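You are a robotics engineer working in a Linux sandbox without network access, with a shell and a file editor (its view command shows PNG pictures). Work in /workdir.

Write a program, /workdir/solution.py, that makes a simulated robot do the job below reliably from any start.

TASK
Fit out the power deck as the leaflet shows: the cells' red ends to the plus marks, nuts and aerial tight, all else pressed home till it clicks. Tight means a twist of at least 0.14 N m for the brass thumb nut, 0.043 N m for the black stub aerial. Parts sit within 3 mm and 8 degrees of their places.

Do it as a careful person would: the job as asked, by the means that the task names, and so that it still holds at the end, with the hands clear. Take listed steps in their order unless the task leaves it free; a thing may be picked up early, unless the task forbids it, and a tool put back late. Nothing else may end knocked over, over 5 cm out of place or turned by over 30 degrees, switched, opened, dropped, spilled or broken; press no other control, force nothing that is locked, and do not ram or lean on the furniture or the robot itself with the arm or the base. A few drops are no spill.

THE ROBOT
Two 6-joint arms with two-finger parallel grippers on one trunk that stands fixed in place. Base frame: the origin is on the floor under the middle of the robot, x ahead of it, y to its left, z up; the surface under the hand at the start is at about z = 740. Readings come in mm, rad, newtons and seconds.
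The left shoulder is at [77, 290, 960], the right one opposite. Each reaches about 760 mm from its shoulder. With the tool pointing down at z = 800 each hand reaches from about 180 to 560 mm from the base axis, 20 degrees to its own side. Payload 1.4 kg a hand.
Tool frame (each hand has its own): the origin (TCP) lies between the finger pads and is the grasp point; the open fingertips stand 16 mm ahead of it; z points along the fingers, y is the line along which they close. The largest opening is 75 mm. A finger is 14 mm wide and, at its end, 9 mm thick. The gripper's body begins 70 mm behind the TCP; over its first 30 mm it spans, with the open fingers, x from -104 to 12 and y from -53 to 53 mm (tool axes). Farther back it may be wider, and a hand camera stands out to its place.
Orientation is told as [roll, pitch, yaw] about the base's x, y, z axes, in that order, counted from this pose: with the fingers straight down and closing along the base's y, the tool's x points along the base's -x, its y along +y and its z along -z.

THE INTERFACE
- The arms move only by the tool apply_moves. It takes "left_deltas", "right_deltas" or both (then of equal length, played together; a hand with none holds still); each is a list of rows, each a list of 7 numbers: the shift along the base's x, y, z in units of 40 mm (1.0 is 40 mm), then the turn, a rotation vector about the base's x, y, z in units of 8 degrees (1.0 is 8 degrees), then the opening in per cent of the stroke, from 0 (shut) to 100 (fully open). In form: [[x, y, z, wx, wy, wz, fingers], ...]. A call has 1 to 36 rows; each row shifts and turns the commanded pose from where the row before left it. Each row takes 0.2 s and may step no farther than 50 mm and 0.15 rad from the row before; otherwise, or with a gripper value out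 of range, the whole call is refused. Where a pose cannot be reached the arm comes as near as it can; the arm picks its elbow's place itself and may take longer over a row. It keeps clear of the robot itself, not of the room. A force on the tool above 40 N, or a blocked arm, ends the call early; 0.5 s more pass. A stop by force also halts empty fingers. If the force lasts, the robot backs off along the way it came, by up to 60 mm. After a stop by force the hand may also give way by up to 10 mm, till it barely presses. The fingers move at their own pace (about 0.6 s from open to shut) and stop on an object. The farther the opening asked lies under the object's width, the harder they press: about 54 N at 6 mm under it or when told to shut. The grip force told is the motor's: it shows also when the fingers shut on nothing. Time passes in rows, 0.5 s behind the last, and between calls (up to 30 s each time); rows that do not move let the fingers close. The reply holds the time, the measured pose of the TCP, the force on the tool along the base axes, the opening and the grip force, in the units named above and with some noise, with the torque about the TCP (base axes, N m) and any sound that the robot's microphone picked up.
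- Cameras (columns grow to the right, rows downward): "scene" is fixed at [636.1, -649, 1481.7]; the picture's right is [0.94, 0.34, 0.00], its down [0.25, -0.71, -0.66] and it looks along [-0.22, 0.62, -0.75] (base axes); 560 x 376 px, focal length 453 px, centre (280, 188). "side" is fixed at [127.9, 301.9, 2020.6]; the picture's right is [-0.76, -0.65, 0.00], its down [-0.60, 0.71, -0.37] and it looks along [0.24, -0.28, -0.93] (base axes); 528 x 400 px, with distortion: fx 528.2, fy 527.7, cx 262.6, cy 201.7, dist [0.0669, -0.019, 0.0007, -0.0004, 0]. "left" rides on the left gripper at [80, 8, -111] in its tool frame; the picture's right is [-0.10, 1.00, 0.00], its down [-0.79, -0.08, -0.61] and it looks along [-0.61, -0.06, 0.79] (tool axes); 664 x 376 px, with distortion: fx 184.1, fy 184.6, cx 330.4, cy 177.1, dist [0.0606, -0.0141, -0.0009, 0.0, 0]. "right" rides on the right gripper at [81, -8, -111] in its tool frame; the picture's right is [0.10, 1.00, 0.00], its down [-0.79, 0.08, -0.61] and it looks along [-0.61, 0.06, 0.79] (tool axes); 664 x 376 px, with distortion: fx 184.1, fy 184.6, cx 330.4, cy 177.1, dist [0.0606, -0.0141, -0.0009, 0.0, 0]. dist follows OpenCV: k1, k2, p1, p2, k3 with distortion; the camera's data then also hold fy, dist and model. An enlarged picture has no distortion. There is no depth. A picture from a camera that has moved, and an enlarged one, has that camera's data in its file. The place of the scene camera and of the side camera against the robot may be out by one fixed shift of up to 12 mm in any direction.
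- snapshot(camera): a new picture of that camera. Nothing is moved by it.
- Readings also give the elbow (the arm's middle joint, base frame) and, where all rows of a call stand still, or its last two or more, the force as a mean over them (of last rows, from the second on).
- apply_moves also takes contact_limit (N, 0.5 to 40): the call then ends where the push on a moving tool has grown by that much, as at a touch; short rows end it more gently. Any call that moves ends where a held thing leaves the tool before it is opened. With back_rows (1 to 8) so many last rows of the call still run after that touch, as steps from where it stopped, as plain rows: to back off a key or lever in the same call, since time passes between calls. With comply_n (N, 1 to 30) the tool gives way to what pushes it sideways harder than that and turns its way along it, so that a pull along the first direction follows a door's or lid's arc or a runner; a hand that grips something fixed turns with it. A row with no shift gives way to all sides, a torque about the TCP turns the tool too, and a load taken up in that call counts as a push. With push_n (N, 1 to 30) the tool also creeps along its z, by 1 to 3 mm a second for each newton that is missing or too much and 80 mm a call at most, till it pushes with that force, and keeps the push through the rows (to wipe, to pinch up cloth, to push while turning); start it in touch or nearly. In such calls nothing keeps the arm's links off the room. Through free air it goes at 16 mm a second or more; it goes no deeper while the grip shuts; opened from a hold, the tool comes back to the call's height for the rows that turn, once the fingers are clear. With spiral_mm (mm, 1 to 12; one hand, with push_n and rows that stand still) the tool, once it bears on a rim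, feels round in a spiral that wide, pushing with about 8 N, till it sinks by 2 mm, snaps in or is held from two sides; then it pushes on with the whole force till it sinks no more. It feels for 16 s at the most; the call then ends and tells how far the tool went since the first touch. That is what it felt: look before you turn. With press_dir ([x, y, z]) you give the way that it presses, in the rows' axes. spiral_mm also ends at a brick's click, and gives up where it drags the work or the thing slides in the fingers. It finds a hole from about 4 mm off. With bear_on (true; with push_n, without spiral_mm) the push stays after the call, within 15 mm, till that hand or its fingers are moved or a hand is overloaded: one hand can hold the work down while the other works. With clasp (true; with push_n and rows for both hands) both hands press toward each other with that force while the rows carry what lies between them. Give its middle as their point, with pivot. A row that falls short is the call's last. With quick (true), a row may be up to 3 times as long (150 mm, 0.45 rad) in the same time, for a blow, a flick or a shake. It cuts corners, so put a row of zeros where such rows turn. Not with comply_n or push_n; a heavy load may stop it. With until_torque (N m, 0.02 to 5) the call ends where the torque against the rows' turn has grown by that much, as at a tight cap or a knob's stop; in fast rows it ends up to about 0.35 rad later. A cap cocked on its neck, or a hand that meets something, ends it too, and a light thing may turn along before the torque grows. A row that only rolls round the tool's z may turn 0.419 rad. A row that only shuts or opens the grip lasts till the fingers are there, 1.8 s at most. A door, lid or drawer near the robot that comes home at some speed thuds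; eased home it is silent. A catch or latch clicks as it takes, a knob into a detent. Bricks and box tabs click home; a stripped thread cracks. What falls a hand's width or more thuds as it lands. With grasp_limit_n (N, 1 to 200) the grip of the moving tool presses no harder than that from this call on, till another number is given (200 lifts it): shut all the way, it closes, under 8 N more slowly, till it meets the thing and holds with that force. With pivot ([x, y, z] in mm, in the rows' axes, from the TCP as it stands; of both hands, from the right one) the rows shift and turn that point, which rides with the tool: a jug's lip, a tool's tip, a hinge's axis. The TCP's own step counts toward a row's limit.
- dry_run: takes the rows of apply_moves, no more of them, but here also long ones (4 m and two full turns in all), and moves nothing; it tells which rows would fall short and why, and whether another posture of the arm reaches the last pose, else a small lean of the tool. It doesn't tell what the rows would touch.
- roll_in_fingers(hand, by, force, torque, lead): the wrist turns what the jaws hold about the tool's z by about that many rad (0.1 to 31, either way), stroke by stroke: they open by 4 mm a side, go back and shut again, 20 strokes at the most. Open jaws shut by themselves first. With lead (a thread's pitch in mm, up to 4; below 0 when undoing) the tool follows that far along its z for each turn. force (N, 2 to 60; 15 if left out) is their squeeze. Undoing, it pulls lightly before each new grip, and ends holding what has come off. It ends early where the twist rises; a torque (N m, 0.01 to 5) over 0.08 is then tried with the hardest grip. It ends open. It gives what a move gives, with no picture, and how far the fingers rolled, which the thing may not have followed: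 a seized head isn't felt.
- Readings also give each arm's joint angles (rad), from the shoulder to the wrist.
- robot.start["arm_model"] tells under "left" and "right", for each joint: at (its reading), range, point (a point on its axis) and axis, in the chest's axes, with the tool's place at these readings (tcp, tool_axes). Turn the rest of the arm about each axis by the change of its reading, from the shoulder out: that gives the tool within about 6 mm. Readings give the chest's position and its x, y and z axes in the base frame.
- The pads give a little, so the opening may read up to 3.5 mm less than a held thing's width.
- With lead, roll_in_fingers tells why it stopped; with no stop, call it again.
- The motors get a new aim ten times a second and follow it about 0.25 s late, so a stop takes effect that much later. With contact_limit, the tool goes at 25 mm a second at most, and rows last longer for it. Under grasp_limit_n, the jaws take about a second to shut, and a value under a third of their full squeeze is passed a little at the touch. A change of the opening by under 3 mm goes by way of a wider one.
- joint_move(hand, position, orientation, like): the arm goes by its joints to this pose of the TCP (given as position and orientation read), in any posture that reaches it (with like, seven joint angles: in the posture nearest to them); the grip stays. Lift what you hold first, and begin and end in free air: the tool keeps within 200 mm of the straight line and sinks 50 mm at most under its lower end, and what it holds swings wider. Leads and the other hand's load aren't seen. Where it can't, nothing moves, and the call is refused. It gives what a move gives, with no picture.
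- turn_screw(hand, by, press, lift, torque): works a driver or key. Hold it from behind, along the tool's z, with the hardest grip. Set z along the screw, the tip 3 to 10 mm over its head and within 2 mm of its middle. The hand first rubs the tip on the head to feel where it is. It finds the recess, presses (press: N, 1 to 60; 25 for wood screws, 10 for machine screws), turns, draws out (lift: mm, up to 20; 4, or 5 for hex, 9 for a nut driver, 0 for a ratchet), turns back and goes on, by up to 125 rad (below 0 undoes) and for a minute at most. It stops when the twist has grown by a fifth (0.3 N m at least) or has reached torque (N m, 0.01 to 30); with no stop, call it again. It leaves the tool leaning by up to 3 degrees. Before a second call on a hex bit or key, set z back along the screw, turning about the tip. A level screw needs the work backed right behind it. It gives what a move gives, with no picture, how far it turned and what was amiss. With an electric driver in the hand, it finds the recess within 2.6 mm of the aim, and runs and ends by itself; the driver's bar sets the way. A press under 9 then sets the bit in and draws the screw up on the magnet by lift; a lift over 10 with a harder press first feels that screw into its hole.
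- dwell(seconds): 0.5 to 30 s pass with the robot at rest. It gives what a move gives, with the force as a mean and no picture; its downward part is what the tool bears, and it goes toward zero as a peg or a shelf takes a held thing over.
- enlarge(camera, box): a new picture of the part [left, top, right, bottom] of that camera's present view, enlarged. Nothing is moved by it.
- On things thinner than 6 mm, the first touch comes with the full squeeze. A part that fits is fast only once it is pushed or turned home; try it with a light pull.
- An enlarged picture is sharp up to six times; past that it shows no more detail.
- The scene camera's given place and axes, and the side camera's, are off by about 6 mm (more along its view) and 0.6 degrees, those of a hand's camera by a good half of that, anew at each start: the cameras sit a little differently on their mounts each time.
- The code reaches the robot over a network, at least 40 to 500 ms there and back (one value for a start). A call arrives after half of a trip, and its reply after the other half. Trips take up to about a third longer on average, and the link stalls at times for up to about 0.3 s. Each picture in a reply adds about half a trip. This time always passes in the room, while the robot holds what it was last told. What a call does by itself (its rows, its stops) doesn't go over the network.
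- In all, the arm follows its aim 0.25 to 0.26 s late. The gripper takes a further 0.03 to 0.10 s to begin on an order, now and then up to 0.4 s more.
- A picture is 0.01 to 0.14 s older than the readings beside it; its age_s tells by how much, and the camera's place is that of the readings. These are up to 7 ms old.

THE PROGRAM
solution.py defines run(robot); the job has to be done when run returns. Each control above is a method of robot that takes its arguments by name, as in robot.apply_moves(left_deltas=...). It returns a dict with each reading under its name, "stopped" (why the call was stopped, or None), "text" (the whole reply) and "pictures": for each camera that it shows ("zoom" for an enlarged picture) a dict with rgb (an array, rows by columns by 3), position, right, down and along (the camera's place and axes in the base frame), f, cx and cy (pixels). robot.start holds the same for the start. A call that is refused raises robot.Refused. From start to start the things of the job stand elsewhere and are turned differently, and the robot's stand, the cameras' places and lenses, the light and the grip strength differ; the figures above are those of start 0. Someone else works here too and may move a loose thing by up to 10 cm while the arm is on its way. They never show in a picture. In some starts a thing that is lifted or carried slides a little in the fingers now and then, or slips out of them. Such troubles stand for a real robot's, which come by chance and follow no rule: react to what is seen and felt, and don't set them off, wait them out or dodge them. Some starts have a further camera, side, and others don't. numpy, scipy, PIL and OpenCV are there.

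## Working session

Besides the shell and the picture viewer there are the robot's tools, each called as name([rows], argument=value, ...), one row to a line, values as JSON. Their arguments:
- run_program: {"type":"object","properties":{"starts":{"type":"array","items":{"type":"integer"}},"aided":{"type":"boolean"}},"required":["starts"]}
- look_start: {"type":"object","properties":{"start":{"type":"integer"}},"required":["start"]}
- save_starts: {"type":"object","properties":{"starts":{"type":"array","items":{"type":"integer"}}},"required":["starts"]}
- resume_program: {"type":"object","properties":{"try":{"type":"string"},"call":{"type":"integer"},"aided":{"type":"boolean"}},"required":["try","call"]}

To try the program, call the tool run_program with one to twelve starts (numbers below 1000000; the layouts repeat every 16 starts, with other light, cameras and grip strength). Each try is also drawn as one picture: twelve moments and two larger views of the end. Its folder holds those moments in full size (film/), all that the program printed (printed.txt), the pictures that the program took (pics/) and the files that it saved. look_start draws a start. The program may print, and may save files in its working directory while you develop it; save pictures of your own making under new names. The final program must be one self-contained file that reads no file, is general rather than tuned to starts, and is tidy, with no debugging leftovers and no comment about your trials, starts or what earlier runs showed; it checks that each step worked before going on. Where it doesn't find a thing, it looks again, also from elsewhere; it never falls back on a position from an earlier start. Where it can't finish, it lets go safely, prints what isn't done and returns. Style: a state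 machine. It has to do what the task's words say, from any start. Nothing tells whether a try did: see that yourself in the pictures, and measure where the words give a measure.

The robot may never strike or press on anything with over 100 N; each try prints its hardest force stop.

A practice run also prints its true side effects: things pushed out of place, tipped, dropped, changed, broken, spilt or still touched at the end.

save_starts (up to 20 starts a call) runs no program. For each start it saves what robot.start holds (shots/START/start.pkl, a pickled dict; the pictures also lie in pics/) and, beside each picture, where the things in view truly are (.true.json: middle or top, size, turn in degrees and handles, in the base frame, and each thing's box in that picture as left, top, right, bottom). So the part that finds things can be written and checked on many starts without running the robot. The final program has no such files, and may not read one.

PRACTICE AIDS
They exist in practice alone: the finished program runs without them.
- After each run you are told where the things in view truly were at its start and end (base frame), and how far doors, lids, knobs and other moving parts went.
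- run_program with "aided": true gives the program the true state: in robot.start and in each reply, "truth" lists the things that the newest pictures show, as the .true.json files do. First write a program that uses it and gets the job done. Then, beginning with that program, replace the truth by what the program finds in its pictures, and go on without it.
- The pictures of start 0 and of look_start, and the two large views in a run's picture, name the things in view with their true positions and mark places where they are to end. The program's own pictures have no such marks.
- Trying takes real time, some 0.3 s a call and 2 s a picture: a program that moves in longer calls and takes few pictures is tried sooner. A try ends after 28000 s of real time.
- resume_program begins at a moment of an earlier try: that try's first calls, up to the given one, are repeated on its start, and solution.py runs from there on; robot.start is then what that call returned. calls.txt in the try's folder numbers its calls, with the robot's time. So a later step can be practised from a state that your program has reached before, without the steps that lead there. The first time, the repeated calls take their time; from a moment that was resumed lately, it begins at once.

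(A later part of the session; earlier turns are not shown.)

```bash
cd /workdir; cat src/h_bench.py src/i_move.py
```

```text
# ---------------------------------------------------------------------------
# What is known of the bench
# ---------------------------------------------------------------------------

class Obstacles:
    """Points on the things that are known, and on top of whatever may stand where the table was not seen."""

    def __init__(self, known, unknown):
        self.clouds = known, unknown

    def clearance(self, shape, where, within=16):
        """How far a shape keeps from the known and from the unknown."""
        corners, into, distances = apply(where, shape.corners), inv(where), []
        for cloud in self.clouds:
            cloud = cloud[cloud[:, 2] > corners[:, 2].min() - within]
            cloud = cloud[((cloud > corners.min(0) - within) & (cloud < corners.max(0) + within)).all(1)]
            distances.append(shape.distance(apply(into, cloud)).min(initial=within) if len(cloud) else within)
        return np.array(distances)


class Bench:
    """The deck with what is fitted to it, the loose things round it, and a map of how high all else may stand."""

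    STEP, MIDDLE = 5.0, np.array([124, 72])

    def __init__(self, deck):
        self.deck, self.assembly, self.fitted, self.things = deck, DECK.shape, [], []
        x, y = (np.indices((248, 196)) - self.MIDDLE[:, None, None]) * self.STEP
        self.places = apply(deck, np.stack([x, y, np.full_like(x, TABLE_Z - DECK_Z)], -1))
        self.ceiling = np.where(y > 200, 400.0, np.where(np.abs(x) > 330, 120.0, 70.0))
        self.seen = (np.abs(x) < 136) & (np.abs(y) < 62)
        self.ceiling[self.seen] = 0

    def set_fitted(self, fitted):
        """Note what now sits on the deck, as things in the deck's frame."""
        self.fitted = fitted
        self.assembly = Shape(DECK.shape.solids + [s.placed(part.pose) for part in fitted for s in part.kind.shape.solids])

    def loose_count(self, kind):
        wanted = sum(other is kind for step in LEAFLET for other, _ in step)
        return (wanted or 1) - sum(part.kind is kind for part in self.fitted)

    def loose(self, kind):
        """The best sightings of a kind, as many as there can be."""
        return sorted((t for t in self.things if t.kind is kind), key=lambda t: -t.quality)[:self.loose_count(kind)]

    def obstacles(self, without=None):
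        known = [apply(self.deck, self.assembly.cloud)]
        known += [apply(t.pose, t.kind.shape.cloud) for t in self.things if t is not without]
        unknown = ndimage.binary_opening(self.ceiling > 0, np.ones((3, 3)))
        heights = np.minimum(self.ceiling, 2.5 * self.STEP * ndimage.distance_transform_edt(unknown))
        sparse = (np.indices(heights.shape) % 2 == 0).all(0)
        tops = (self.places + heights[..., None] * [0, 0, 1])[unknown & (sparse | (heights < 60))]
        return Obstacles(np.vstack(known), tops)

    def rest(self, thing, eye):
        """Slide a thing along the line of sight to where it rests: on the table, the cells' stand or the deck."""
        low = thing.kind.lowest(thing.pose) - TABLE_Z
        ray = (thing.middle - eye) / (thing.middle - eye)[2]
        thing.pose = shifted(thing.pose, ray * (10 * (thing.kind is BOARD and low > 5) - low))
        supports = [(self.assembly, self.deck)] + [(STAND_BASE, stand.pose) for stand in self.loose(STAND) if stand is not thing]
        for _ in range(45 * (thing.kind is not STAND)):
            points = apply(thing.pose, thing.kind.shape.cloud[::3])
            if all(shape.distance(apply(inv(where), points)).min() > -1.2 for shape, where in supports):
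                break
            thing.pose = shifted(thing.pose, ray)

    def view(self, hand, point, width, deck_hides=True):
        """A picture from a hand's camera, placed by the deck if enough of that shows."""
        picture, blockers = hand.look(point, width), hand.blockers()
        held = [hand.held.blocker(hand.model.mount, 3)] if hand.held else []
        sighted = hand.sight(picture, self.assembly, self.deck, blockers + held)
        if deck_hides:
            blockers += held + [(self.assembly, inv(hand.camera) @ self.deck, 1.0)]
        return View(picture, hand.camera, self.deck, blockers), sighted

    def observe(self, hand, point, postures):
        """Look at the bench round a point, and bring the list of things and the map up to date."""
        view, _ = self.view(hand, point, 430)
        for thing in self.loose(STAND):
            if thing.quality > SURE:
                view.explain(thing)
                postures = [(kind, posture) for kind, posture in postures if kind is not STAND]
        found, sought = view.find(postures), {kind for kind, _ in postures}
        for old in list(self.things):
            twins = [new for new in found if new.kind is old.kind and norm(new.middle - old.middle) < 8 + 0.5 * old.kind.radius]
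            points = apply(old.pose, old.kind.shape.cloud[::8])
            in_full = view.at(view.free, points, 20).mean() > 0.9
            if twins and not in_full and twins[0].quality < old.quality:
                found.remove(twins[0])
            elif twins or view.at(view.bare, points).mean() > 0.6 or (in_full and old.kind in sought):
                self.things.remove(old)
        for thing in found:
            thing.examined = norm(thing.middle - point) < 30
        self.things += found
        for thing in sorted(found, key=lambda thing: thing.kind is not STAND):
            self.rest(thing, view.camera[:3, 3])
        for thing in self.things:
            if thing.kind is BOARD:
                view.explain(Thing(REST, shifted(thing.pose, [0, 0, -10])))
        clear = view.explained & view.free
        for height in (0, 10, 25, 50, 90, 150):
            self.ceiling = np.where(view.at(clear, self.places + [0, 0, height]), np.minimum(self.ceiling, height), self.ceiling)
        self.seen |= view.at(view.free, self.places, 30) | view.at(clear, self.places)
        log('observe', hand.side, apply(inv(self.deck), point), [(t.kind.name, round(float(t.quality), 2)) for t in found])  # dev


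# ---------------------------------------------------------------------------
# Getting about: safe ways for a hand, and good places to look from
# ---------------------------------------------------------------------------

def lifted(hand, tool, rise, pull):
    """A pose raised and drawn in toward the arm's foot."""
    outward = np.r_[(tool[:3, 3] - hand.model.foot[:3, :3] @ hand.kinematics.foot)[:2], 0]
    return shifted(tool, [0, 0, rise] - unit(outward) * np.clip(norm(outward) - 330, 0, pull))


def room_at(hand, obstacles, shape, tool):
    """How far a hand keeps from everything, the table included."""
    return min(*obstacles.clearance(shape, tool), apply(tool, shape.corners)[:, 2].min() - TABLE_Z)


def route(hand, obstacles, target):
    """The poses by way of which a hand best gets to a target."""
    start, shape, ways = hand.tool, hand.bulk(), []
    rooms = [room_at(hand, obstacles, shape, tool) for tool in (start, target)]
    for rise, pull, by_home in ((0, 0, 0), (45, 0, 0), (90, 0, 0), (60, 60, 0), (130, 130, 0), (60, 0, 1), (110, 110, 1)):
        ends = [lifted(hand, tool, max(0, min(rise, TABLE_Z + 90 + rise - tool[2, 3])), pull) for tool in (start, target)]
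        way = [tool for tool, near in zip(ends, (start, target)) if norm(tool - near) > 5 and hand.model.margin(tool) > 0]
        way[len(way) // 2:len(way) // 2] = [hand.home] * by_home
        shortfall = 0.0
        for q in hand.path(way + [target])[0]:
            tool = hand.model.tool(q, hand.sense)
            away = [apart(tool, end) for end in (start, target)]
            wanted = min(15, *(room + 0.3 * distance - 1 for room, distance in zip(rooms, away)))
            shortfall += max(0, wanted - room_at(hand, obstacles, shape, tool)) + 20 * (hand.model.margin(tool) < 0 < min(away) - 30)
        ways.append((shortfall, way + [target]))
        if shortfall == 0:
            break
    log('route', hand.side, [round(s) for s, _ in ways])  # dev
    return min(ways, key=lambda way: way[0])[1]


def viewpoint(hand, obstacles, point, slant=0.0):
    """The tool's pose for a good look down at a point, and a measure of how coarse that look is."""
    foot, mount, options = hand.kinematics.foot, hand.model.mount, []
    for back, side, height in itertools.product((-60, 0, 60, 120, 200, 300, 400), (0, -130, 130), (290, 370, 460)):
        outward = unit(np.r_[(point - foot)[:2], 0])
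        eye = point - outward * back + np.cross([0, 0, side], outward) + [0, 0, height]
        facing = rot_z(math.atan2(*(eye - foot)[1::-1]))
        sight = (point - eye) @ facing
        tilt = np.clip(math.atan2(sight[0], -sight[2]) - 12 * DEG, -25 * DEG, 50 * DEG)
        turn = facing @ rot_y(-tilt) @ rot_z(slant) @ TOOL_DOWN
        if -10 * DEG < math.atan2(-(sight @ facing.T @ turn)[0], (sight @ facing.T @ turn)[2]) < 24 * DEG:
            options.append((norm(sight) ** 2 / height - 1.2 * slant * side, pose(eye - turn @ mount[:3, 3], turn)))
    for coarseness, tool in sorted(options, key=lambda option: option[0]):
        if hand.model.margin(tool) > 0.08 and room_at(hand, obstacles, gripper(12), tool) > 15:
            return coarseness, tool
    return math.inf, None


def calibration_poses(hand, bench):
    """Safe and varied poses of the tool from which its camera has the deck in view."""
    chance, obstacles, poses = np.random.default_rng(0), bench.obstacles(), []
    corners = apply(bench.deck, [(x, y, 0) for x in (-90, 90) for y in (-40, 40)])
    body = hand.blockers()[0][0]
    for _ in range(6000):
        azimuth, radius, height, tilt, lean, roll = chance.uniform([-1.6, 200, 830, -0.2, -0.45, -1.8], [1.6, 560, 990, 0.8, 0.45, 1.8])
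        tool = pose(hand.kinematics.foot, rot_z(azimuth)) @ pose([radius, 0, height], rot_y(-tilt) @ rot_x(lean) @ rot_z(roll) @ TOOL_DOWN)
        camera = tool @ hand.model.mount
        seen = apply(inv(camera), corners)
        eye = apply(inv(bench.deck), camera[:3, 3])
        if ((np.abs(seen[:, :2]) < seen[:, 2:] * [1.2, 0.8]).all() and norm(eye[:2]) < 1.2 * eye[2] and norm(eye) < 520
                and not body.hides(apply(inv(tool), corners), hand.model.mount[:3, 3], 4).any()
                and hand.model.margin(tool) > 0.15 and room_at(hand, obstacles, gripper(12), shifted(tool, [0, 0, -15])) > 15):
            poses.append(tool)
            if len(poses) == 120:
                break
    return poses


def information_gain(hand, deck, tool):
    """How much a sighting of the deck from this pose would tell of the arm's errors."""
    seen, slopes = hand.model.predict(hand.joints(tool), np.zeros(6), deck)
    far = norm(seen[:3, 3]) / 300
    weight = spread(seen, [0.5 * far, 0.5 * far, 0.8 * far], [0.35 * far, 0.25 * far, 0.15 * far])
    return np.linalg.slogdet(np.eye(6) + weight @ slopes @ hand.model.covariance @ slopes.T)[1]
```

```bash
cd /workdir; cat src/j_plan.py
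```

```text
# ---------------------------------------------------------------------------
# Planning: which hand takes a part, and how; and where it is put down on the way, if it must be
# ---------------------------------------------------------------------------

RELEASE_PLAY = 2.5
SLANTS = np.radians([(3.75 * k, lean) for k in range(-48, 48) for lean in ((0,) if k % 2 else (0, -8, 8, -15, 15))
                     if k % 2 == 0 or 8 < abs(k) < 16])


class Grasp:
    """The tool's pose in a part's frame as the fingers close, and once the part has settled between them."""

    def __init__(self, tool, held, width, opening, tilt, spare, cost):
        self.tool, self.held, self.width, self.opening = tool, held, width, opening
        self.tilt, self.spare, self.cost = tilt, spare, cost


def place_pads(kind, pinch, turn, opening, up):
    """Where the tool, turned so, best lies on a pinch: its place, the room left under its tips, and a cost."""
    axis, middle, size = pinch
    grid = np.insert(np.mgrid[-3:4, -3:4].reshape(2, -1).T / 7, axis, 0, axis=1) * size
    half = np.eye(3)[axis] * size / 2 * (kind is not CELL)
    faces = np.array([grid + half, grid - half]) @ turn
    offsets = np.array([(x, 0, z) for x in np.arange(-9, 9.1, 1.5) for z in np.arange(2, 20, 0.5)])
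    x, _, z = np.moveaxis(faces + offsets[:, None, None], -1, 0)
    covered = (np.abs(x) < 7) & (z < 16)
    face = size.prod() / size[axis]
    share = np.minimum(1, covered.mean(2).min(1) * face / min(face, 120))
    off_middle = np.linalg.norm(covered.sum(1) @ grid[:, :2] / np.maximum(covered.sum((1, 2)), 1)[:, None], axis=1)
    places = middle - offsets @ turn.T
    tips = np.vstack([solid.rings.reshape(-1, 3) for solid in gripper(opening).solids[0:4:3]]) @ turn.T
    spare = places @ up + (tips @ up).min() - kind.lowest(pose(turn=np.array([up] * 3)))
    if turn[2, 2] < 0:
        spare = np.minimum(spare, places[:, 2] + tips[:, 2].min() - kind.floor)
    costs = 3 * (1 - share) ** 2 + 0.03 * off_middle ** 2 + 0.15 * np.maximum(0, 2.5 - spare) + 0.002 * (offsets[:, 0] ** 2 + 16 - offsets[:, 2])
    costs[(spare < 0.7) | (share < 0.15)] = np.inf
    best = costs.argmin()
    return places[best], spare[best], costs[best]


@functools.lru_cache(None)
def grasps(kind, up):
    """The ways to grip a part whose own axes have `up` pointing away from the table."""
    up, found = unit(up), []
    for rank, pinch in enumerate(kind.pinches):
        axis, middle, size = pinch
        for sign, (tilt, lean) in itertools.product((1, -1), SLANTS):
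            closing = sign * np.eye(3)[axis]
            square = rot(closing * tilt) @ np.c_[np.cross(closing, [0, 0, -1]), closing, [0, 0, -1]]
            turn = square @ rot_x(lean)
            if turn[:, 2] @ up > -0.5 or abs(turn[:, 1] @ up) > 0.4 or (lean and not kind.fold):
                continue
            for play, penalty in ((5.5, 0), (3, 0.5)):
                opening = round(size[axis] * math.cos(lean) + size[2] * abs(math.sin(lean)) + 2 * play)
                place, spare, cost = place_pads(kind, pinch, turn, opening, up)
                tool = pose(place, turn)
                if cost < math.inf and gripper(opening).distance(apply(inv(tool), kind.shape.cloud[::2])).min() > 0.2:
                    held = pose(middle + square @ turn.T @ (place - middle), square)
                    cost += penalty + 0.2 * rank + (lean / ((14 if kind is CELL else 8) * DEG)) ** 2
                    found.append(Grasp(tool, held, size[axis], opening, abs(tilt), spare, cost))
    return sorted(found, key=lambda grasp: grasp.cost)


def grasps_at(kind, where):
    """Every (grasp, pose of the part) for a part that lies so; a round part may be thought of as turned."""
    poses = [where @ symmetry for symmetry in kind.symmetries[:12]] if not kind.fold else [where]
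    return [(grasp, other) for other in poses for grasp in grasps(kind, tuple(np.round(other[2, :3] * 25).astype(int)))]


UPRIGHT_FUSE = 12 * DEG


def hinge(tool):
    """The point of a fuse about which it turns between the pads, for this pose of the tool in its frame."""
    face = np.array([(x, 0, z) for x in np.linspace(-2.5, 2.5, 6) for z in np.linspace(7.5, 19, 12)])
    x, _, z = apply(inv(tool), face).T
    return np.average(face, axis=0, weights=((np.abs(x) < 7) & (z < 16)) + 1e-3) + [0, 0, 1]


def slant_of(tool):
    """By how much the fingers lean across a fuse: positive where they point to its +x."""
    return math.atan2(tool[0, 2], -tool[2, 2])


def pivoted(tool, by):
    """The tool's pose in a fuse's frame once that has turned so far toward the fingers' line."""
    return turned_about(hinge(tool), rot_y(by * np.sign(slant_of(tool)))) @ tool


class Stroke:
    """A push of a fuse's blades against a wall. It leans by `lean` as they touch, and swings about their tips."""

    def __init__(self, wall, lean, tool):
        self.wall, self.lean = wall, lean
        self.angle = min(abs(slant_of(tool)), lean + 10 * DEG)
        facing = wall @ pose(turn=rot_z(0 if slant_of(tool) > 0 else math.pi))
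        self.tools = [facing @ pose(turn=rot_y((lean - by) * np.sign(slant_of(tool)))) @ pivoted(tool, by)
                      for by in np.linspace(0, self.angle, 7)]
        self.after = pivoted(tool, self.angle)


class Move:
    """One hand takes a part, thought of as lying at `start`, and brings it to `goal`: a seat or a place on the table."""

    def __init__(self, cost, hand=None, grasp=None, start=None, goal=None, seat=None):
        self.cost, self.hand, self.grasp, self.start, self.goal, self.seat = cost, hand, grasp, start, goal, seat


class Planner:
    """Weighs the ways to bring a thing to one of some seats.

    `mishaps` are (hand, tool pose) that did not work out. The open fingers keep `least_room` mm from what is known.
    """

    STAGING = 3.0

    def __init__(self, bench, hands, thing, seats, mishaps, least_room=0.3):
        self.bench, self.hands, self.thing, self.kind, self.seats = bench, hands, thing, thing.kind, seats
        self.mishaps, self.least_room = mishaps, least_room
        self.obstacles, self.known_costs = bench.obstacles(without=thing), {}

    def cost(self, hand, tool, opening):
        """How awkward it is to have the tool at this pose."""
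        key = hand, opening, np.round(tool * 50).astype(int).tobytes()
        if key not in self.known_costs:
            self.known_costs[key] = math.inf
            shape = gripper(opening)
            heights = apply(tool, shape.corners)[:, 2] - TABLE_Z
            body = heights[shape.corners[:, 2] < -20].min()
            margin = min(hand.model.margin(tool), 0.3) if body > 3 and heights.min() > -3 else -1
            if margin > 0.04 and hand.model.margin(shifted(tool, [0, 0, 35])) > 0.02:
                known, unknown = self.obstacles.clearance(shape, tool, 12)
                if known > self.least_room:
                    cost = 2 * max(0, 1 - margin / 0.25) ** 2 + 3 * max(0, 1 - known / 4) ** 2
                    cost += 3 * (1 - unknown / 12) ** 2 + 2 * max(0, 1 - body / 15) ** 2
                    cost += sum(2.5 * math.exp(-apart(tool, other) / 40) for whose, other in self.mishaps if whose is hand)
                    self.known_costs[key] = cost
        return self.known_costs[key]

    def stroke(self, hand, tool):
        """The cost of standing up a fuse that is held so, and the best stroke to begin with."""
        best, clamped = (math.inf, None), any(part.kind is CLAMP for part in self.bench.fitted)
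        for lean in np.radians([25, 15, 35, 45]):
            model = Stroke(np.eye(4), lean, tool)
            extra = (lean / (45 * DEG)) ** 2 + 1.5 * (abs(slant_of(model.after)) / (25 * DEG)) ** 2
            for wall in (self.bench.deck @ wall for wall in WALLS if clamped or wall[2, 3] < 0):
                cost = extra + self.cost(hand, wall @ model.tools[0], 18) if extra < best[0] else math.inf
                if cost < best[0]:
                    cost += self.cost(hand, shifted(wall @ model.tools[-1], -2 * wall[:3, 0]), 18)
                    best = min(best, (cost, Stroke(wall, lean, tool)), key=lambda option: option[0])
        return best

    def seating(self, hand, grasp):
        """The cost, the part's pose and the seat of the best way to seat a part held so."""
        held, tilt, flat = grasp.held, grasp.tilt, self.kind in FUSES and grasp.tilt > UPRIGHT_FUSE
        if tilt > (95 if flat else 60 if self.kind.fold else 7) * DEG:
            return math.inf, None, None
        if flat:
            held, tilt = pivoted(held, abs(slant_of(held))), 0.0
        opening, extra = round(grasp.width + 2 * RELEASE_PLAY), (tilt / (25 * DEG)) ** 2
        goals = [(self.bench.deck @ pose(seat) @ symmetry, seat) for seat in self.seats for symmetry in self.kind.symmetries]
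        cost, goal, seat = min(((self.cost(hand, goal @ held, opening) + extra + self.strain(hand, goal @ held), goal, seat)
                                for goal, seat in goals), key=lambda option: option[0])
        if flat: cost += BIAS(grasp)  # dev
        return cost + (self.stroke(hand, grasp.held)[0] if flat and cost < math.inf else 0), goal, seat

    def strain(self, hand, tool):
        """A part that is screwed on wants the wrist near the middle of its range, and room to turn it."""
        q = hand.model.joints(tool, np.zeros(6)) if self.kind.tight else None
        if q is None:
            return 0.0
        return 0.3 * q[5] ** 2 + 0.5 * sum(hand.model.margin(tool @ pose(turn=rot_z(roll))) < 0.1 for roll in (-1.5, -0.8, 0.8, 1.5))

    def picks(self):
        """Every way to take up the part, cheapest first."""
        moves = [Move(grasp.cost + self.cost(hand, start @ grasp.tool, grasp.opening), hand, grasp, start)
                 for grasp, start in grasps_at(self.kind, self.thing.pose) for hand in self.hands]
        return sorted((move for move in moves if move.cost < math.inf), key=lambda move: move.cost)

    def direct(self, picks):
        best = Move(math.inf)
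        for pick in picks:
            if pick.cost >= best.cost:
                break
            cost, goal, seat = self.seating(pick.hand, pick.grasp)
            if pick.cost + cost < best.cost:
                best = Move(pick.cost + cost, pick.hand, pick.grasp, pick.start, goal, seat)
        return best

    def free_spots(self):
        """Poses on the table, spread round the deck, where there is room to put the part down; and how cramped each is."""
        bench = self.bench
        taken = bench.ceiling > 0
        cells = np.round(apply(inv(bench.deck), self.obstacles.clouds[0])[:, :2] / bench.STEP).astype(int) + bench.MIDDLE
        taken[tuple(np.clip(cells, 0, np.array(taken.shape) - 1).T)] = True
        room = ndimage.distance_transform_edt(~ndimage.binary_closing(ndimage.binary_opening(taken, np.ones((2, 2))))) * bench.STEP
        room -= norm(np.ptp(apply(self.thing.pose, self.kind.shape.corners), axis=0)[:2]) / 2
        worth = np.minimum(room, 40) - 0.08 * np.linalg.norm(bench.places - bench.deck[:3, 3], axis=2)
        worth[(room < 6) | (bench.places[..., 0] < 230)] = -np.inf
        spots = []
        while len(spots) < 14 and worth.max() > -np.inf:
            best = np.unravel_index(worth.argmax(), worth.shape)
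            spots.append((bench.places[best], max(0, 1 - room[best] / 25)))
            worth[np.linalg.norm(bench.places - bench.places[best], axis=2) < 55] = -np.inf
        return [(pose(spot, rot_z(k * math.pi / 6)), cramped) for spot, cramped in spots for k in range(12)]

    def putting(self, pick, goal):
        """The cost of putting the part down so."""
        tool = goal @ pick.grasp.held
        if tool[2, 2] > -0.45 or apply(tool, gripper(20).corners)[:, 2].min() < TABLE_Z + 0.3:
            return math.inf
        return self.cost(pick.hand, tool, round(pick.grasp.width + 2 * RELEASE_PLAY) + 2)

    def staged(self, picks, posture, onward, limit=math.inf):
        """The first move of the best plan that puts the part down in a posture and grips it anew at an `onward` cost."""
        best, firsts = Move(limit), {}
        for pick in picks:
            if (posture.rest @ pick.grasp.held)[2, 2] < -0.45:
                firsts.setdefault((pick.hand, np.round(pick.grasp.held[:3, :3], 2).tobytes()), pick)
        seconds = [(grasp.cost + onward(hand, grasp), hand, grasp, start)
                   for grasp, start in grasps_at(self.kind, posture.rest) if firsts and grasp.cost < 3.5 for hand in self.hands]
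        seconds = sorted((second for second in seconds if second[0] < math.inf), key=lambda second: second[0])[:60]
        for place, cramped in self.free_spots if seconds else ():
            base, then = self.STAGING + cramped, math.inf
            for cost, hand, grasp, start in seconds:
                if cost >= then or base + picks[0].cost + cost >= best.cost:
                    break
                then = min(then, cost + self.cost(hand, place @ start @ grasp.tool, grasp.opening))
            for pick in firsts.values():
                if base + then + pick.cost >= best.cost:
                    break
                cost = base + then + pick.cost + self.putting(pick, place @ posture.rest)
                if cost < best.cost:
                    best = Move(cost, pick.hand, pick.grasp, pick.start, place @ posture.rest)
        return best

    def first_move(self, picks, reluctance=0.0):
        """The first move of the best plan, or None; `reluctance` counts against putting the part down."""
        moves = [self.direct(picks)]
        if picks and moves[0].cost > picks[0].cost + self.STAGING + reluctance:
            moves.append(self.staged(picks, self.kind.at_rest, lambda *way: self.seating(*way)[0], moves[0].cost - reluctance))
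        if not any(move.hand for move in moves):
            # A part that lies on its back is first laid on its side.
            moves = [self.staged(picks, posture, lambda _, grasp: (grasp.tilt / (40 * DEG)) ** 8)
                     for posture in self.kind.postures if self.thing.pose[2, 2] + 0.3 < posture.rest[2, 2] < 0.9]
        return min((move for move in moves if move.hand), key=lambda move: move.cost, default=None)

    def riddance(self, picks):
        """A move that only puts the part down somewhere free, as near to one of its postures as can be; or None."""
        best = Move(math.inf)
        for pick in picks[:10]:
            hanging = self.kind.posture(TOOL_DOWN @ pick.grasp.held[:3, :3].T)
            for rank, posture in enumerate([*self.kind.postures, hanging]):
                for place, cramped in self.free_spots:
                    cost = pick.cost + cramped + 3 * min(rank, 1) + 3 * (posture is hanging)
                    cost += self.putting(pick, place @ posture.rest) if cost < best.cost else 0
                    if cost < best.cost:
                        best = Move(cost, pick.hand, pick.grasp, pick.start, place @ posture.rest)
        return best if best.hand else None
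```

```bash
cd /workdir; head -c 29000 src/k_job.py
```

```text
# ---------------------------------------------------------------------------
# The job, as a state machine: each state is a method that returns the next
# ---------------------------------------------------------------------------

PIVOT_GRIP = 8
CLUTCH = {'thumb nut': 12, 'aerial': 10}


class Progress:
    """How far the work on one part has come, and what has been tried."""

    def __init__(self, kind, seats):
        self.kind, self.seats, self.mishaps = kind, seats, []
        self.tries = self.stagings = self.searches = self.pushes = 0
        self.slant = self.rise = 0.0
        self.placed = self.home = False


class Job:

    def __init__(self, robot):
        self.hands = [Hand(robot, side) for side in ('left', 'right')]
        self.postures = [(kind, kind.usual) for kind in (*KINDS, STAND)]
        self.bench = self.part = self.thing = self.move = self.focus = self.sought = None
        self.troubles = 0

    def travel(self, hand, target):
        """Bring a hand to a pose by a safe way, once the other is out of the way."""
        for other in self.hands:
            if other is not hand and norm(other.tool[:3, 3] - other.home[:3, 3]) > 40:
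                other.swing(*route(other, self.bench.obstacles(), other.home))
        hand.swing(*route(hand, self.bench.obstacles(), target))

    def look_at(self, point, slant=0.0):
        """Observe the bench round a point with the hand that sees it best. Tells whether there was a place to look from."""
        obstacles = self.bench.obstacles()
        options = [(*viewpoint(hand, obstacles, point, slant), hand) for hand in self.hands if hand.calibrated]
        _, tool, hand = min(options, key=lambda option: option[0] + 60 * (norm(option[2].tool - option[2].home) < 40))
        if tool is None:
            return False
        hand.opening = 12
        self.travel(hand, tool)
        self.bench.observe(hand, point, [(kind, posture) for kind, posture in self.postures if self.bench.loose_count(kind)])
        return True

    def spot_deck(self, hand):
        """Search what a hand's camera shows for the deck; its pose, or None."""
        picture, rough = hand.look(apply(hand.tool, [-45, 0, 220]), 950), []
        cues = Cues(picture, 3, 10, hand.blockers())
        for pixel in np.mgrid[30:picture.size[0]:60, 30:picture.size[1]:60].reshape(2, -1).T:
            place = ground(picture, hand.camera, pixel)
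            if place[0] > 200 and min(norm((place - other.kinematics.foot)[:2]) for other in self.hands) < 540:
                rough.append(DECK.usual.match(cues, hand.camera, pixel))
        for score, where in sorted(rough, key=lambda match: -match[0])[:2]:
            if score:
                picture = hand.look(where[:3, 3], 500)
                guesses = [inv(hand.camera) @ where @ pose(turn=rot_z(flip)) for flip in (0, math.pi)]
                fits = [locate(picture, DECK.shape, guess, np.linalg.inv(spread(guess, 15, [3, 3, 5])), hand.blockers())
                        for guess in guesses]
                worse, fit = sorted(fits, key=lambda fit: fit.score)
                log('deck', hand.side, worse.score, fit.score, fit.count)  # dev
                if fit.score > max(0.62, worse.score + 0.08) and fit.count > 300:
                    deck = level(hand.camera @ fit.pose, DECK_Z)
                    hand.model.learn(hand.q, hand.sense, deck, fit.pose, fit.doubt(0.25, 0.08))
                    return deck
        return None

    # ----- states that get to know the bench -----

    def find_deck(self):
        for azimuth in (None, 0.6, 0.0, -0.6, 1.0):
            for hand in sorted(self.hands, key=lambda hand: abs(hand.tool[1, 3])):
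                if azimuth is not None:
                    facing = pose(hand.kinematics.foot, rot_z(-azimuth * np.sign(hand.kinematics.foot[1])))
                    hand.swing(facing @ pose([290, 0, 990], TOOL_DOWN))
                deck = self.spot_deck(hand)
                if deck is not None:
                    self.bench = Bench(deck)
                    return self.calibrate
                if azimuth is not None:
                    hand.swing(hand.home)
        return self.give_up('the deck was not found')

    def calibrate(self):
        bench = self.bench
        for hand in self.hands:
            for opening in (46, 26):
                hand.grip(opening)
                hand.sight(hand.look(apply(hand.tool, [0, 0, 10]), 80), fingertips(hand.gap), np.eye(4), on_tool=True)
            poses = calibration_poses(hand, bench)
            for _ in range(min(len(poses), 14)):
                gains = [information_gain(hand, bench.deck, tool) - 0.002 * norm((tool - hand.tool)[:3, 3]) for tool in poses]
                self.travel(hand, poses.pop(int(np.argmax(gains))))
                picture = hand.look(bench.deck[:3, 3], 340)
                if hand.sight(picture, bench.assembly, bench.deck, hand.blockers()):
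                    hand.balance = hand.balance * white_balance(picture, DECK.shape, inv(hand.camera) @ bench.deck) ** 0.6
                if len(hand.model.sightings) >= 10:
                    break
            log('errors', hand.side, len(poses), hand.balance, hand.model.errors / np.where(hand.model.SPREAD > 1, 1, DEG))  # dev
        if not any(hand.calibrated for hand in self.hands):
            return self.give_up('the cameras could not be set by the deck')
        self.focus, self.sought = bench.deck[:3, 3], {kind: bench.loose_count(kind) for kind in KINDS}
        return self.survey

    def survey(self):
        """Look over the bench, outward from where it was last, till what is sought is found."""
        bench = self.bench
        missing = [kind for kind in self.sought if sum(t.quality > SURE for t in bench.loose(kind)) < self.sought[kind]]
        if not missing:
            return self.choose
        for thing in (t for kind in missing for t in bench.loose(kind) if t.quality <= SURE and not t.examined):
            thing.examined = True
            self.look_at(thing.middle)
            return self.survey
        distance = np.linalg.norm(bench.places - bench.deck[:3, 3], axis=2)
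        reach = np.min([np.linalg.norm((bench.places - hand.kinematics.foot)[..., :2], axis=2) for hand in self.hands], 0)
        wanted = ndimage.binary_opening(~bench.seen & (distance < 500) & (reach < 680) & (bench.places[..., 0] > 180), np.ones((3, 3)))
        if not wanted.any():
            return self.choose
        worth = wanted * np.exp(-np.linalg.norm(bench.places - self.focus, axis=2) / 120)
        worth = ndimage.gaussian_filter(worth, (16, 8), mode='constant')
        best = np.unravel_index(worth.argmax(), worth.shape)
        self.look_at(bench.places[best], self.part.slant if self.part else 0.0)
        if (bench.seen & wanted).sum() < 100:
            bench.seen[max(best[0] - 25, 0):best[0] + 26, max(best[1] - 15, 0):best[1] + 16] = True
        return self.survey

    def search(self):
        """Start a new survey for a part that is not where it was thought to be, each time from another side."""
        part = self.part
        part.searches += 1
        if part.searches > 5:
            return self.give_up(f'the {part.kind.name} was not found')
        if part.searches > 1:
            self.widen_search(part.kind)
        self.sought, part.slant = {part.kind: 1}, (0.0, 0.6, -0.6)[(part.searches - 1) % 3]
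        self.bench.seen[:] = False
        return self.survey

    # ----- states that fetch a part -----

    def missing(self):
        """The leaflet's steps, without what is done."""
        done = [(part.kind, tuple(part.pose[:3, 3])) for part in self.bench.fitted] if self.bench else []
        steps = [[(kind, seat) for kind, seat in step if (kind, tuple(seat)) not in done] for step in LEAFLET]
        return [step for step in steps if step]

    def planner(self, thing, least_room=0.3):
        hands = [hand for hand in self.hands if hand.calibrated]
        return Planner(self.bench, hands, thing, self.part.seats, self.part.mishaps, least_room)

    def choose(self):
        """Take the leaflet's next part, and have a fresh look at where it lies."""
        steps = self.missing()
        if not steps:
            return self.finish
        kind = steps[0][0][0]
        if self.part is None:
            self.part = Progress(kind, [seat for other, seat in steps[0] if other is kind])
        things = self.bench.loose(kind)
        if not things:
            return self.search
        self.focus = things[0].middle
        self.look_at(self.focus, self.part.slant)
        things = [t for t in self.bench.loose(kind) if t.quality > (SURE if self.part.searches < 2 else 0.4)]
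        if not things:
            return self.search
        self.thing = min(things, key=lambda thing: norm(thing.middle - self.focus))
        self.thing.pose = self.thing.settled().pose
        return self.plan

    def plan(self):
        part = self.part
        part.tries += 1
        if part.tries > 14:
            return self.give_up(f'the {part.kind.name} would not go in')
        for least_room in (0.3, -1.5):
            planner = self.planner(self.thing, least_room)
            self.move = planner.first_move(planner.picks(), 2.0 * part.stagings)
            if self.move:
                m = self.move; log('plan', part.kind.name, m.hand.side, 'tilt', m.grasp.tilt / DEG, 'cost', m.cost, 'seat', m.seat, 'spare', m.grasp.spare, 'width', m.grasp.width, untwist(inv(m.grasp.tool))[:3], least_room)  # dev
                return self.approach
        log('no plan', part.kind.name, untwist(self.thing.pose))  # dev
        part.tries += 2
        part.slant = 0.6 if part.slant <= 0 else -0.6
        return self.choose

    def approach(self):
        """Bring the open fingers near the part and measure it from there."""
        bench, move, hand, thing = self.bench, self.move, self.move.hand, self.thing
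        hand.opening = move.grasp.opening
        self.travel(hand, move.start @ move.grasp.tool @ pose([0, 0, -34]))
        view, _ = bench.view(hand, thing.middle, 70 + 2 * thing.kind.radius)
        others = [other.blocker(view.camera) for other in bench.things if other is not thing and other.near(thing, 20)]
        expected = Thing(thing.kind, move.start)
        match = Match(view, expected, others, search=True)
        log('close', match.agreement, match.fit.score, difference(move.start, match.thing.pose) / [1, 1, 1, DEG, DEG, DEG], 'lowest', thing.kind.lowest(match.thing.pose) - TABLE_Z)  # dev
        other_way = Match(view, expected.flipped(), others, search=True) if match.agreement < 0.7 else match
        if other_way.agreement > max(0.5, match.agreement + 0.1):
            thing.pose = other_way.thing.settled().pose
            return self.plan
        if match.agreement < 0.35:
            self.part.mishaps.append((hand, move.start @ move.grasp.tool))
            return self.choose
        thing.pose = move.start = match.thing.settled().pose
        return self.pick

    def pick(self):
        move, hand, grasp = self.move, self.move.hand, self.move.grasp
        target = move.start @ grasp.tool
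        by_touch = grasp.spare < 3 and apply(target, gripper(20).corners)[:, 2].min() < TABLE_Z + 6
        hand.settle(target @ pose([0, 0, -14]), within=0.8)
        met = hand.advance(shifted(target, [0, 0, 2 * by_touch]), target[:3, 2], 4)
        if by_touch and not met:
            met = hand.advance(shifted(target, [0, 0, -grasp.spare - 3]))
        if met:
            hand.bear(-1)
        miss = apply(inv(target), hand.tool[:3, 3])
        if miss[2] > -4:
            hand.grip(0)
        log('pick', 'miss', miss, 'touch', by_touch, met, 'gap', hand.gap, hand.force)  # dev
        if not grasp.width - 4.5 < hand.gap < grasp.width + 2:
            self.part.mishaps.append((hand, target))
            hand.grip(grasp.opening)
            hand.line(target @ pose([0, 0, -34]))
            return self.choose
        hand.held = Load(self.part.kind, shifted(inv(grasp.held), -miss * [1, 0, not met]), grasp.width)
        self.bench.things.remove(self.thing)
        hand.shift([0, 0, 25])
        return self.carry

    def carry(self):
        move, hand = self.move, self.move.hand
        if move.seat is not None and self.part.kind in FUSES and hand.held.tilt > UPRIGHT_FUSE:
            return self.pivot
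        rise = 14 + (self.part.kind.entry if move.seat is not None else 4)
        self.travel(hand, shifted(move.goal, [0, 0, rise]) @ inv(hand.held.pose))
        return self.align if move.seat is not None else self.put_down

    def measure_held(self, hand, doubt, toward=(0, 0, 0)):
        """Measure the held part between the fingers, and the hand against the deck. Tells whether the part showed."""
        kind = hand.held.kind
        view, _ = self.bench.view(hand, apply(hand.tool, hand.held.middle) + toward, 75 + 1.2 * kind.radius, deck_hides=False)
        tool = hand.tool
        lever = motion_at((tool @ hand.held.pose)[:3, 3] - apply(tool, [0, 0, 10]))
        for doubt in (doubt, 6):
            covariance = np.linalg.inv(spread(tool, [doubt, 0.4, doubt], [1, (3 if kind.fold else 1.2) * doubt, 1]))
            match = Match(view, Thing(kind, tool @ hand.held.pose, lever @ covariance @ lever.T), search=True)
            log('held', match.agreement, match.fit.score, difference(hand.held.pose, inv(tool) @ match.thing.pose) / [1, 1, 1, DEG, DEG, DEG], hand.gap)  # dev
            if match.agreement > 0.4:
                hand.held.pose = inv(tool) @ match.thing.pose
                return True
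        return False

    def held_as_pick(self):
        """The part in the hand as a planner's thing, and the present grip as its only pick."""
        hand, load = self.move.hand, self.move.hand.held
        grasp = Grasp(inv(load.pose), inv(load.pose), load.width, load.width, load.tilt, 0.0, 0.0)
        return self.planner(Thing(load.kind, hand.tool @ load.pose), -1.8), [Move(0.0, hand, grasp)]

    def replan(self):
        """Decide anew what to do with the part in the hand, as it now lies between the fingers."""
        planner, picks = self.held_as_pick()
        self.part.tries += 0.5
        move = planner.first_move(picks, 3 + 2.0 * self.part.stagings) if self.part.tries < 14 else None
        move = move or planner.riddance(picks)
        if move is None:
            return self.give_up(f'there is no place for the {self.part.kind.name}')
        log('replan', 'tilt', move.grasp.tilt / DEG, 'cost', move.cost, move.seat)  # dev
        self.move = move
        return self.carry

    def pivot(self):
        """Stand a fuse up between the fingers: hold it lightly and push its blades against a wall."""
        hand, load = self.move.hand, self.move.hand.held
        _, stroke = self.held_as_pick()[0].stroke(hand, inv(load.pose))
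        if stroke is None:
            return self.replan
        out = stroke.wall[:3, 0]
        self.travel(hand, shifted(stroke.tools[0], 5 * out + [0, 0, 10]))
        self.measure_held(hand, 2)
        stroke = Stroke(stroke.wall, stroke.lean, inv(load.pose))
        log('pivot', 'wall', apply(inv(self.bench.deck), stroke.wall[:3, 3]), 'lean', stroke.lean / DEG, 'slant', slant_of(inv(load.pose)) / DEG, 'by', stroke.angle / DEG, 'hinge', hinge(inv(load.pose)), apply(load.pose, hinge(inv(load.pose))))  # dev
        hand.settle(shifted(stroke.tools[0], 2 * out), within=0.8)
        hand.grip(0, squeeze=PIVOT_GRIP)
        hand.follow([hand.joints(shifted(tool, -1.0 * out)) for tool in stroke.tools for _ in range(2)])
        for _ in range(3):
            short = difference(stroke.tools[-1], hand.tool)[:3] @ out
            log('   stroke', difference(stroke.tools[-1], hand.tool)[:3] @ stroke.wall[:3, :3], 'F', hand.force @ stroke.wall[:3, :3], hand.gap)  # dev
            if short < 0.3:
                break
            hand.shift(-out * min(short + 0.5, 2))
        hand.line(shifted(hand.tool, 5 * out + [0, 0, 2]))
        hand.grip(0)
        load.pose = inv(stroke.after)
        self.measure_held(hand, 4)
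        log('   now slant', slant_of(inv(load.pose)) / DEG, 'tip', load.pose[:3, 3])  # dev
        return self.replan

    def put_down(self):
        move, hand = self.move, self.move.hand
        self.measure_held(hand, 2)
        goal = shifted(move.goal, [0, 0, -5]) @ inv(hand.held.pose)
        hand.line(shifted(goal, [0, 0, 11]))
        hand.advance(goal)
        thing = Thing(hand.held.kind, hand.tool @ hand.held.pose)
        log('down', thing.kind.lowest(thing.pose) - TABLE_Z)  # dev
        self.let_go(hand, thing, 2)
        self.bench.things.append(thing)
        self.widen_search(thing.kind)
        self.part.stagings += 1
        return self.choose

    def let_go(self, hand, thing, extra=0.0):
        """Take the load off, open the fingers and lift them clear of a thing."""
        hand.line(hand.tool)
        hand.held = None
        hand.grip(self.move.grasp.width + 2 * RELEASE_PLAY + extra)
        top = apply(thing.pose, thing.kind.shape.corners)[:, 2].max()
        hand.shift([0, 0, max(15, top + 10 - apply(hand.tool, [0, 0, 16])[2])], pace=8)

    # ----- states that fit a part -----

    def offset(self):
        """How far the held part is from its goal, allowing for how the arm bends as it presses."""
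        hand = self.move.hand
        return difference(self.move.goal, shifted(hand.tool @ hand.held.pose, [0, 0, hand.GIVE * hand.force[2]]))

    def align(self):
        """Bring the part squarely over its seat, by what the camera shows of both."""
        move, hand, kind = self.move, self.move.hand, self.part.kind
        above = shifted(move.goal, [0, 0, kind.entry + 5])
        for doubt in (2, 1, 1):
            self.measure_held(hand, doubt, 8 * DOWN)
            slid = untwist(hand.held.pose @ move.grasp.held)
            if norm(slid[:3]) > 4 or norm(slid[3:]) > 6 * DEG:
                return self.replan
            miss = difference(hand.tool @ hand.held.pose, above)
            log('align', miss / [1, 1, 1, DEG, DEG, DEG])  # dev
            if norm(miss[:2]) < 1.2 and abs(miss[2]) < 3 and norm(miss[3:]) < min(2 * DEG, 0.6 / kind.radius):
                break
            hand.settle(above @ inv(hand.held.pose), within=1.0)
        return self.insert

    def in_guides(self):
        hand, kind = self.move.hand, self.part.kind
        if kind.tight:
            self.measure_held(hand, 1, 5 * DOWN)
        offset = self.offset()
        log('  at', offset[:3] @ self.bench.deck[:3, :3], offset[3:] @ self.bench.deck[:3, :3] / DEG, 'F', hand.force, 'lag', hand.lag[:3])  # dev
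        return norm(offset[:2]) < 0.9 and offset[2] < kind.entry + 1.5 if kind.tight else offset[2] < kind.entry - 2.7

    def insert(self):
        """Lower the part into its guides; where it lands on their rim, feel round for them."""
        hand, part = self.move.hand, self.part
        clicks, target = hand.clicks, shifted(self.move.goal, 2 * DOWN) @ inv(hand.held.pose)
        for radius in (0, 2.5, 4):
            if radius:
                hand.stir(radius)
                target = shifted(hand.tool, DOWN * (self.offset()[2] + 2))
            hand.advance(target, step=2.5)
            if not part.kind.tight and self.offset()[2] > part.kind.entry - 2.7:
                hand.press(8)
            if self.in_guides():
                part.home = hand.clicks > clicks
                hand.shift(-0.7 * hand.lag[:3] * [1, 1, 0])
                return self.start_thread if part.kind.tight else self.press
        hand.line(shifted(hand.tool, [0, 0, 10]))
        part.tries += 1
        part.mishaps.append((hand, hand.tool))
        return self.replan

    def press(self):
        """Push the part home, still holding it."""
        hand, part = self.move.hand, self.part
        part.home = part.kind is BOARD or part.home or hand.press(20)
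        if hand.force[2] < 6:
            hand.bear(7)
        log('  pressed', part.home, self.offset()[2], hand.force)  # dev
        return self.release

    def release(self):
        self.part.placed = True
        self.let_go(self.move.hand, Thing(self.part.kind, self.move.goal), 2 * bool(self.part.kind.tight))
        return self.inspect

    def inspect(self):
        """Look at the part on its seat, and go on by what shows."""
        move, hand, part, kind = self.move, self.move.hand, self.part, self.part.kind
        view, _ = self.bench.view(hand, apply(move.goal, kind.middle), 75 + 1.2 * kind.radius, deck_hides=False)
        covariance = np.linalg.inv(spread(np.eye(4), [0.5, 0.5, 2], 2))
        match = max((Match(view, Thing(kind, shifted(move.goal, [0, 0, rise]), covariance),
                           [(self.bench.assembly, inv(view.camera) @ self.bench.deck, -0.3)], search=True)
                     for rise in (0, 4)), key=lambda match: match.agreement)
        offset = difference(move.goal, match.thing.pose)
        log('  result', kind.name, match.agreement, offset[:3] @ self.bench.deck[:3, :3], offset[3:] / DEG, part.home)  # dev
        part.rise = offset[2]
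        if match.agreement < (0.2 if part.home else 0.3) or norm(offset[:2]) > 2:
            return self.lost
        if part.rise < 2 and (part.home or (part.pushes > 1 and part.rise < 0.8)):
            return self.seated
        part.pushes += 1
        if part.pushes > 4:
            return self.give_up(f'the {kind.name} would not go home')
        return self.screw if kind.tight else self.push_home

    def push_home(self):
        """Press on top of the part with the shut fingers."""
        move, hand, kind = self.move, self.move.hand, self.part.kind
        planner = self.planner(Thing(kind, move.goal), -1.0)
        top = apply(move.goal, kind.middle * [1, 1, 0]) + [0, 0, kind.top + self.part.rise]
        tools = [pose(top, rot_z(yaw_of(move.goal) + yaw) @ rot_y(tilt) @ TOOL_DOWN) @ pose([0, 0, -16])
                 for yaw in np.arange(8) * math.pi / 4 for tilt in (0, -0.2, 0.2)]
        tool = min(tools, key=lambda tool: planner.cost(hand, shifted(tool, 6 * DOWN), 0) + 30 * (1 + tool[2, 2]) + apart(tool, hand.tool) / 300)
        self.travel(hand, shifted(tool, [0, 0, 12]))
        hand.grip(0)
        hand.settle(shifted(tool, [0, 0, 4]), within=1.0)
        hand.advance(shifted(tool, 8 * DOWN))
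        self.part.home = hand.press(32)
        log('  pushed', self.part.home, hand.force)  # dev
        hand.line(shifted(hand.tool, [0, 0, 12]))
        hand.grip(move.grasp.width + 14)
        return self.inspect

    def turning(self, grip_at):
        """Level poses of the tool round the seat's axis, counterclockwise, as far as the hand has room to go."""
        move, hand = self.move, self.move.hand
        obstacles, shape = self.bench.obstacles(), gripper(round(move.grasp.width + 7))
        sides = []
        for sign in (-1, 1):
            tools = (turned_about(move.goal[:3, 3], rot_z(sign * 0.14 * k)) @ grip_at for k in range(sign > 0, 24))
            sides.append(list(itertools.takewhile(
                lambda tool: hand.model.margin(tool) > 0.1 and obstacles.clearance(shape, tool)[0] > 0.3, tools)))
        return sides[0][::-1] + sides[1]

    def start_thread(self):
        """Turn the part back while bearing on it, so that the threads meet squarely, then give it a first stroke."""
        hand = self.move.hand
        axis = (hand.tool @ hand.held.pose)[:3, 3]
        start = shifted(hand.tool, [*(self.move.goal[:2, 3] - axis[:2]), -1.5])
        tools = self.turning(start)
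        here = min(range(len(tools)), key=lambda k: apart(tools[k], start), default=0)
        log('  span', len(tools), here)  # dev
        hand.grip(0, squeeze=12)
        hand.follow([hand.joints(tool) for tool in tools[here:] + tools[::-1]])
        log('  first', self.offset()[:3], hand.force, hand.torque)  # dev
        return self.release

    def screw(self):
        """Run the part down its thread, stroke by stroke, in a grip so light that it slips once the part is down."""
        move, hand, kind = self.move, self.move.hand, self.part.kind
        opening = move.grasp.width + 7
        grip_at = pose(move.goal[:3, 3] + [0, 0, kind.floor + 19], rot_z(yaw_of(hand.tool) + math.pi) @ TOOL_DOWN)
        tools = max((self.turning(turned_about(move.goal[:3, 3], rot_z(yaw)) @ grip_at) for yaw in (0, 0.5, -0.5)), key=len)
        if len(tools) < 4:
            return self.give_up(f'there is no room to turn the {kind.name}')
        hand.opening = opening
        self.travel(hand, shifted(tools[-1], [0, 0, max(12, kind.top - kind.floor + 8)]))
        self.bench.view(hand, move.goal[:3, 3], 110)
        hand.settle(tools[-1], within=1.0)
        lags = []
        for stroke in range(math.ceil(60 / (0.14 * len(tools)))):
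            if stroke:
                hand.grip(opening)
                hand.follow([hand.joints(tool) for tool in tools[1:]])
            hand.grip(0, squeeze=CLUTCH[kind.name])
            if abs(hand.gap - move.grasp.width) > 3:
                break
            hand.follow([hand.joints(shifted(tool, DOWN)) for tool in tools[-2::-1]])
            lags.append(hand.wrist_lag)
            log('  stroke', stroke, len(tools), 'lag %.4f' % lags[-1], 'T', hand.torque, 'F', hand.force, hand.lag[:3], hand.gap)  # dev
            if len(lags) > 1 and lags[-1] > np.median(lags[:-1]) + 0.008 and hand.torque[2] > 0.07:
                self.part.home = self.tighten(tools, np.median(lags[:-1]))
                if self.part.home:
                    break
        return self.release

    def tighten(self, tools, idle):
        """Grip the part hard and turn it on in small steps. Tells whether it took its twist."""
        move, hand, kind = self.move, self.move.hand, self.part.kind
        hand.grip(move.grasp.width + 7)
        hand.follow([hand.joints(tool) for tool in tools[1:]])
        hand.grip(0)
        for tool in tools[-2::-1]:
            hand.follow([hand.joints(tool)])
            twist = hand.WRIST_STIFFNESS * (hand.wrist_lag - idle)
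            log('  tighten', 'lag %.4f' % hand.wrist_lag, twist, 'T', hand.torque, 'F', hand.force)  # dev
            if min(twist, hand.torque[2] - 0.04) > 1.3 * kind.tight + 0.04:
                return True
        return False

    def seated(self):
        self.bench.set_fitted(self.bench.fitted + [Thing(self.part.kind, inv(self.bench.deck) @ self.move.goal)])
        self.bench.fitted[-1].pose[:3, 3] = self.move.seat
        self.part = None
        return self.choose

    # ----- states for when something has gone wrong, and the end -----

    def widen_search(self, kind):
        """From now on look for parts of this kind however they may lie."""
        self.postures += [(kind, posture) for posture in kind.postures if (kind, posture) not in self.postures]

    def lost(self):
        """Search for a part that has left the hand or its seat, outward from the hand."""
        part = self.part
        part.placed = part.home = False
        part.pushes, part.tries = 0, part.tries + 1
        self.widen_search(part.kind)
        self.focus, self.sought = np.r_[self.move.hand.tool[:2, 3], TABLE_Z], {part.kind: self.bench.loose_count(part.kind)}
        self.bench.seen[:] = False
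        return self.survey

    def recover(self, trouble):
        """Get clear after a stop or a slip, and take the work up again from how things now are."""
        self.troubles += 1
        log('TROUBLE', repr(trouble))  # dev
        if self.troubles > 25:
            return self.give_up(str(trouble))
        if self.part is None or self.move is None:
            return self.find_deck if self.bench is None else self.calibrate if self.sought is None else self.survey
        hand = self.move.hand
        had_load = hand.held is not None
        if had_load and hand.gap < hand.held.width - 5:
            hand.held = None
        elif not had_load and hand.opening < hand.gap - 1:
            hand.grip(hand.gap + 7)
        self.part.mishaps.append((hand, hand.tool))
        raised = lifted(hand, hand.tool, 25, 0)
        if hand.model.margin(raised) > 0:
            hand.line(raised)
        if hand.held:
            hand.grip(0)
            self.measure_held(hand, 4)
            return self.replan
        return self.lost if had_load else self.inspect if self.part.placed else self.choose

    def finish(self):
        for hand in self.hands:
            hand.swing(*route(hand, self.bench.obstacles(), hand.home))

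    def give_up(self, why):
        print('not done:', why)
```

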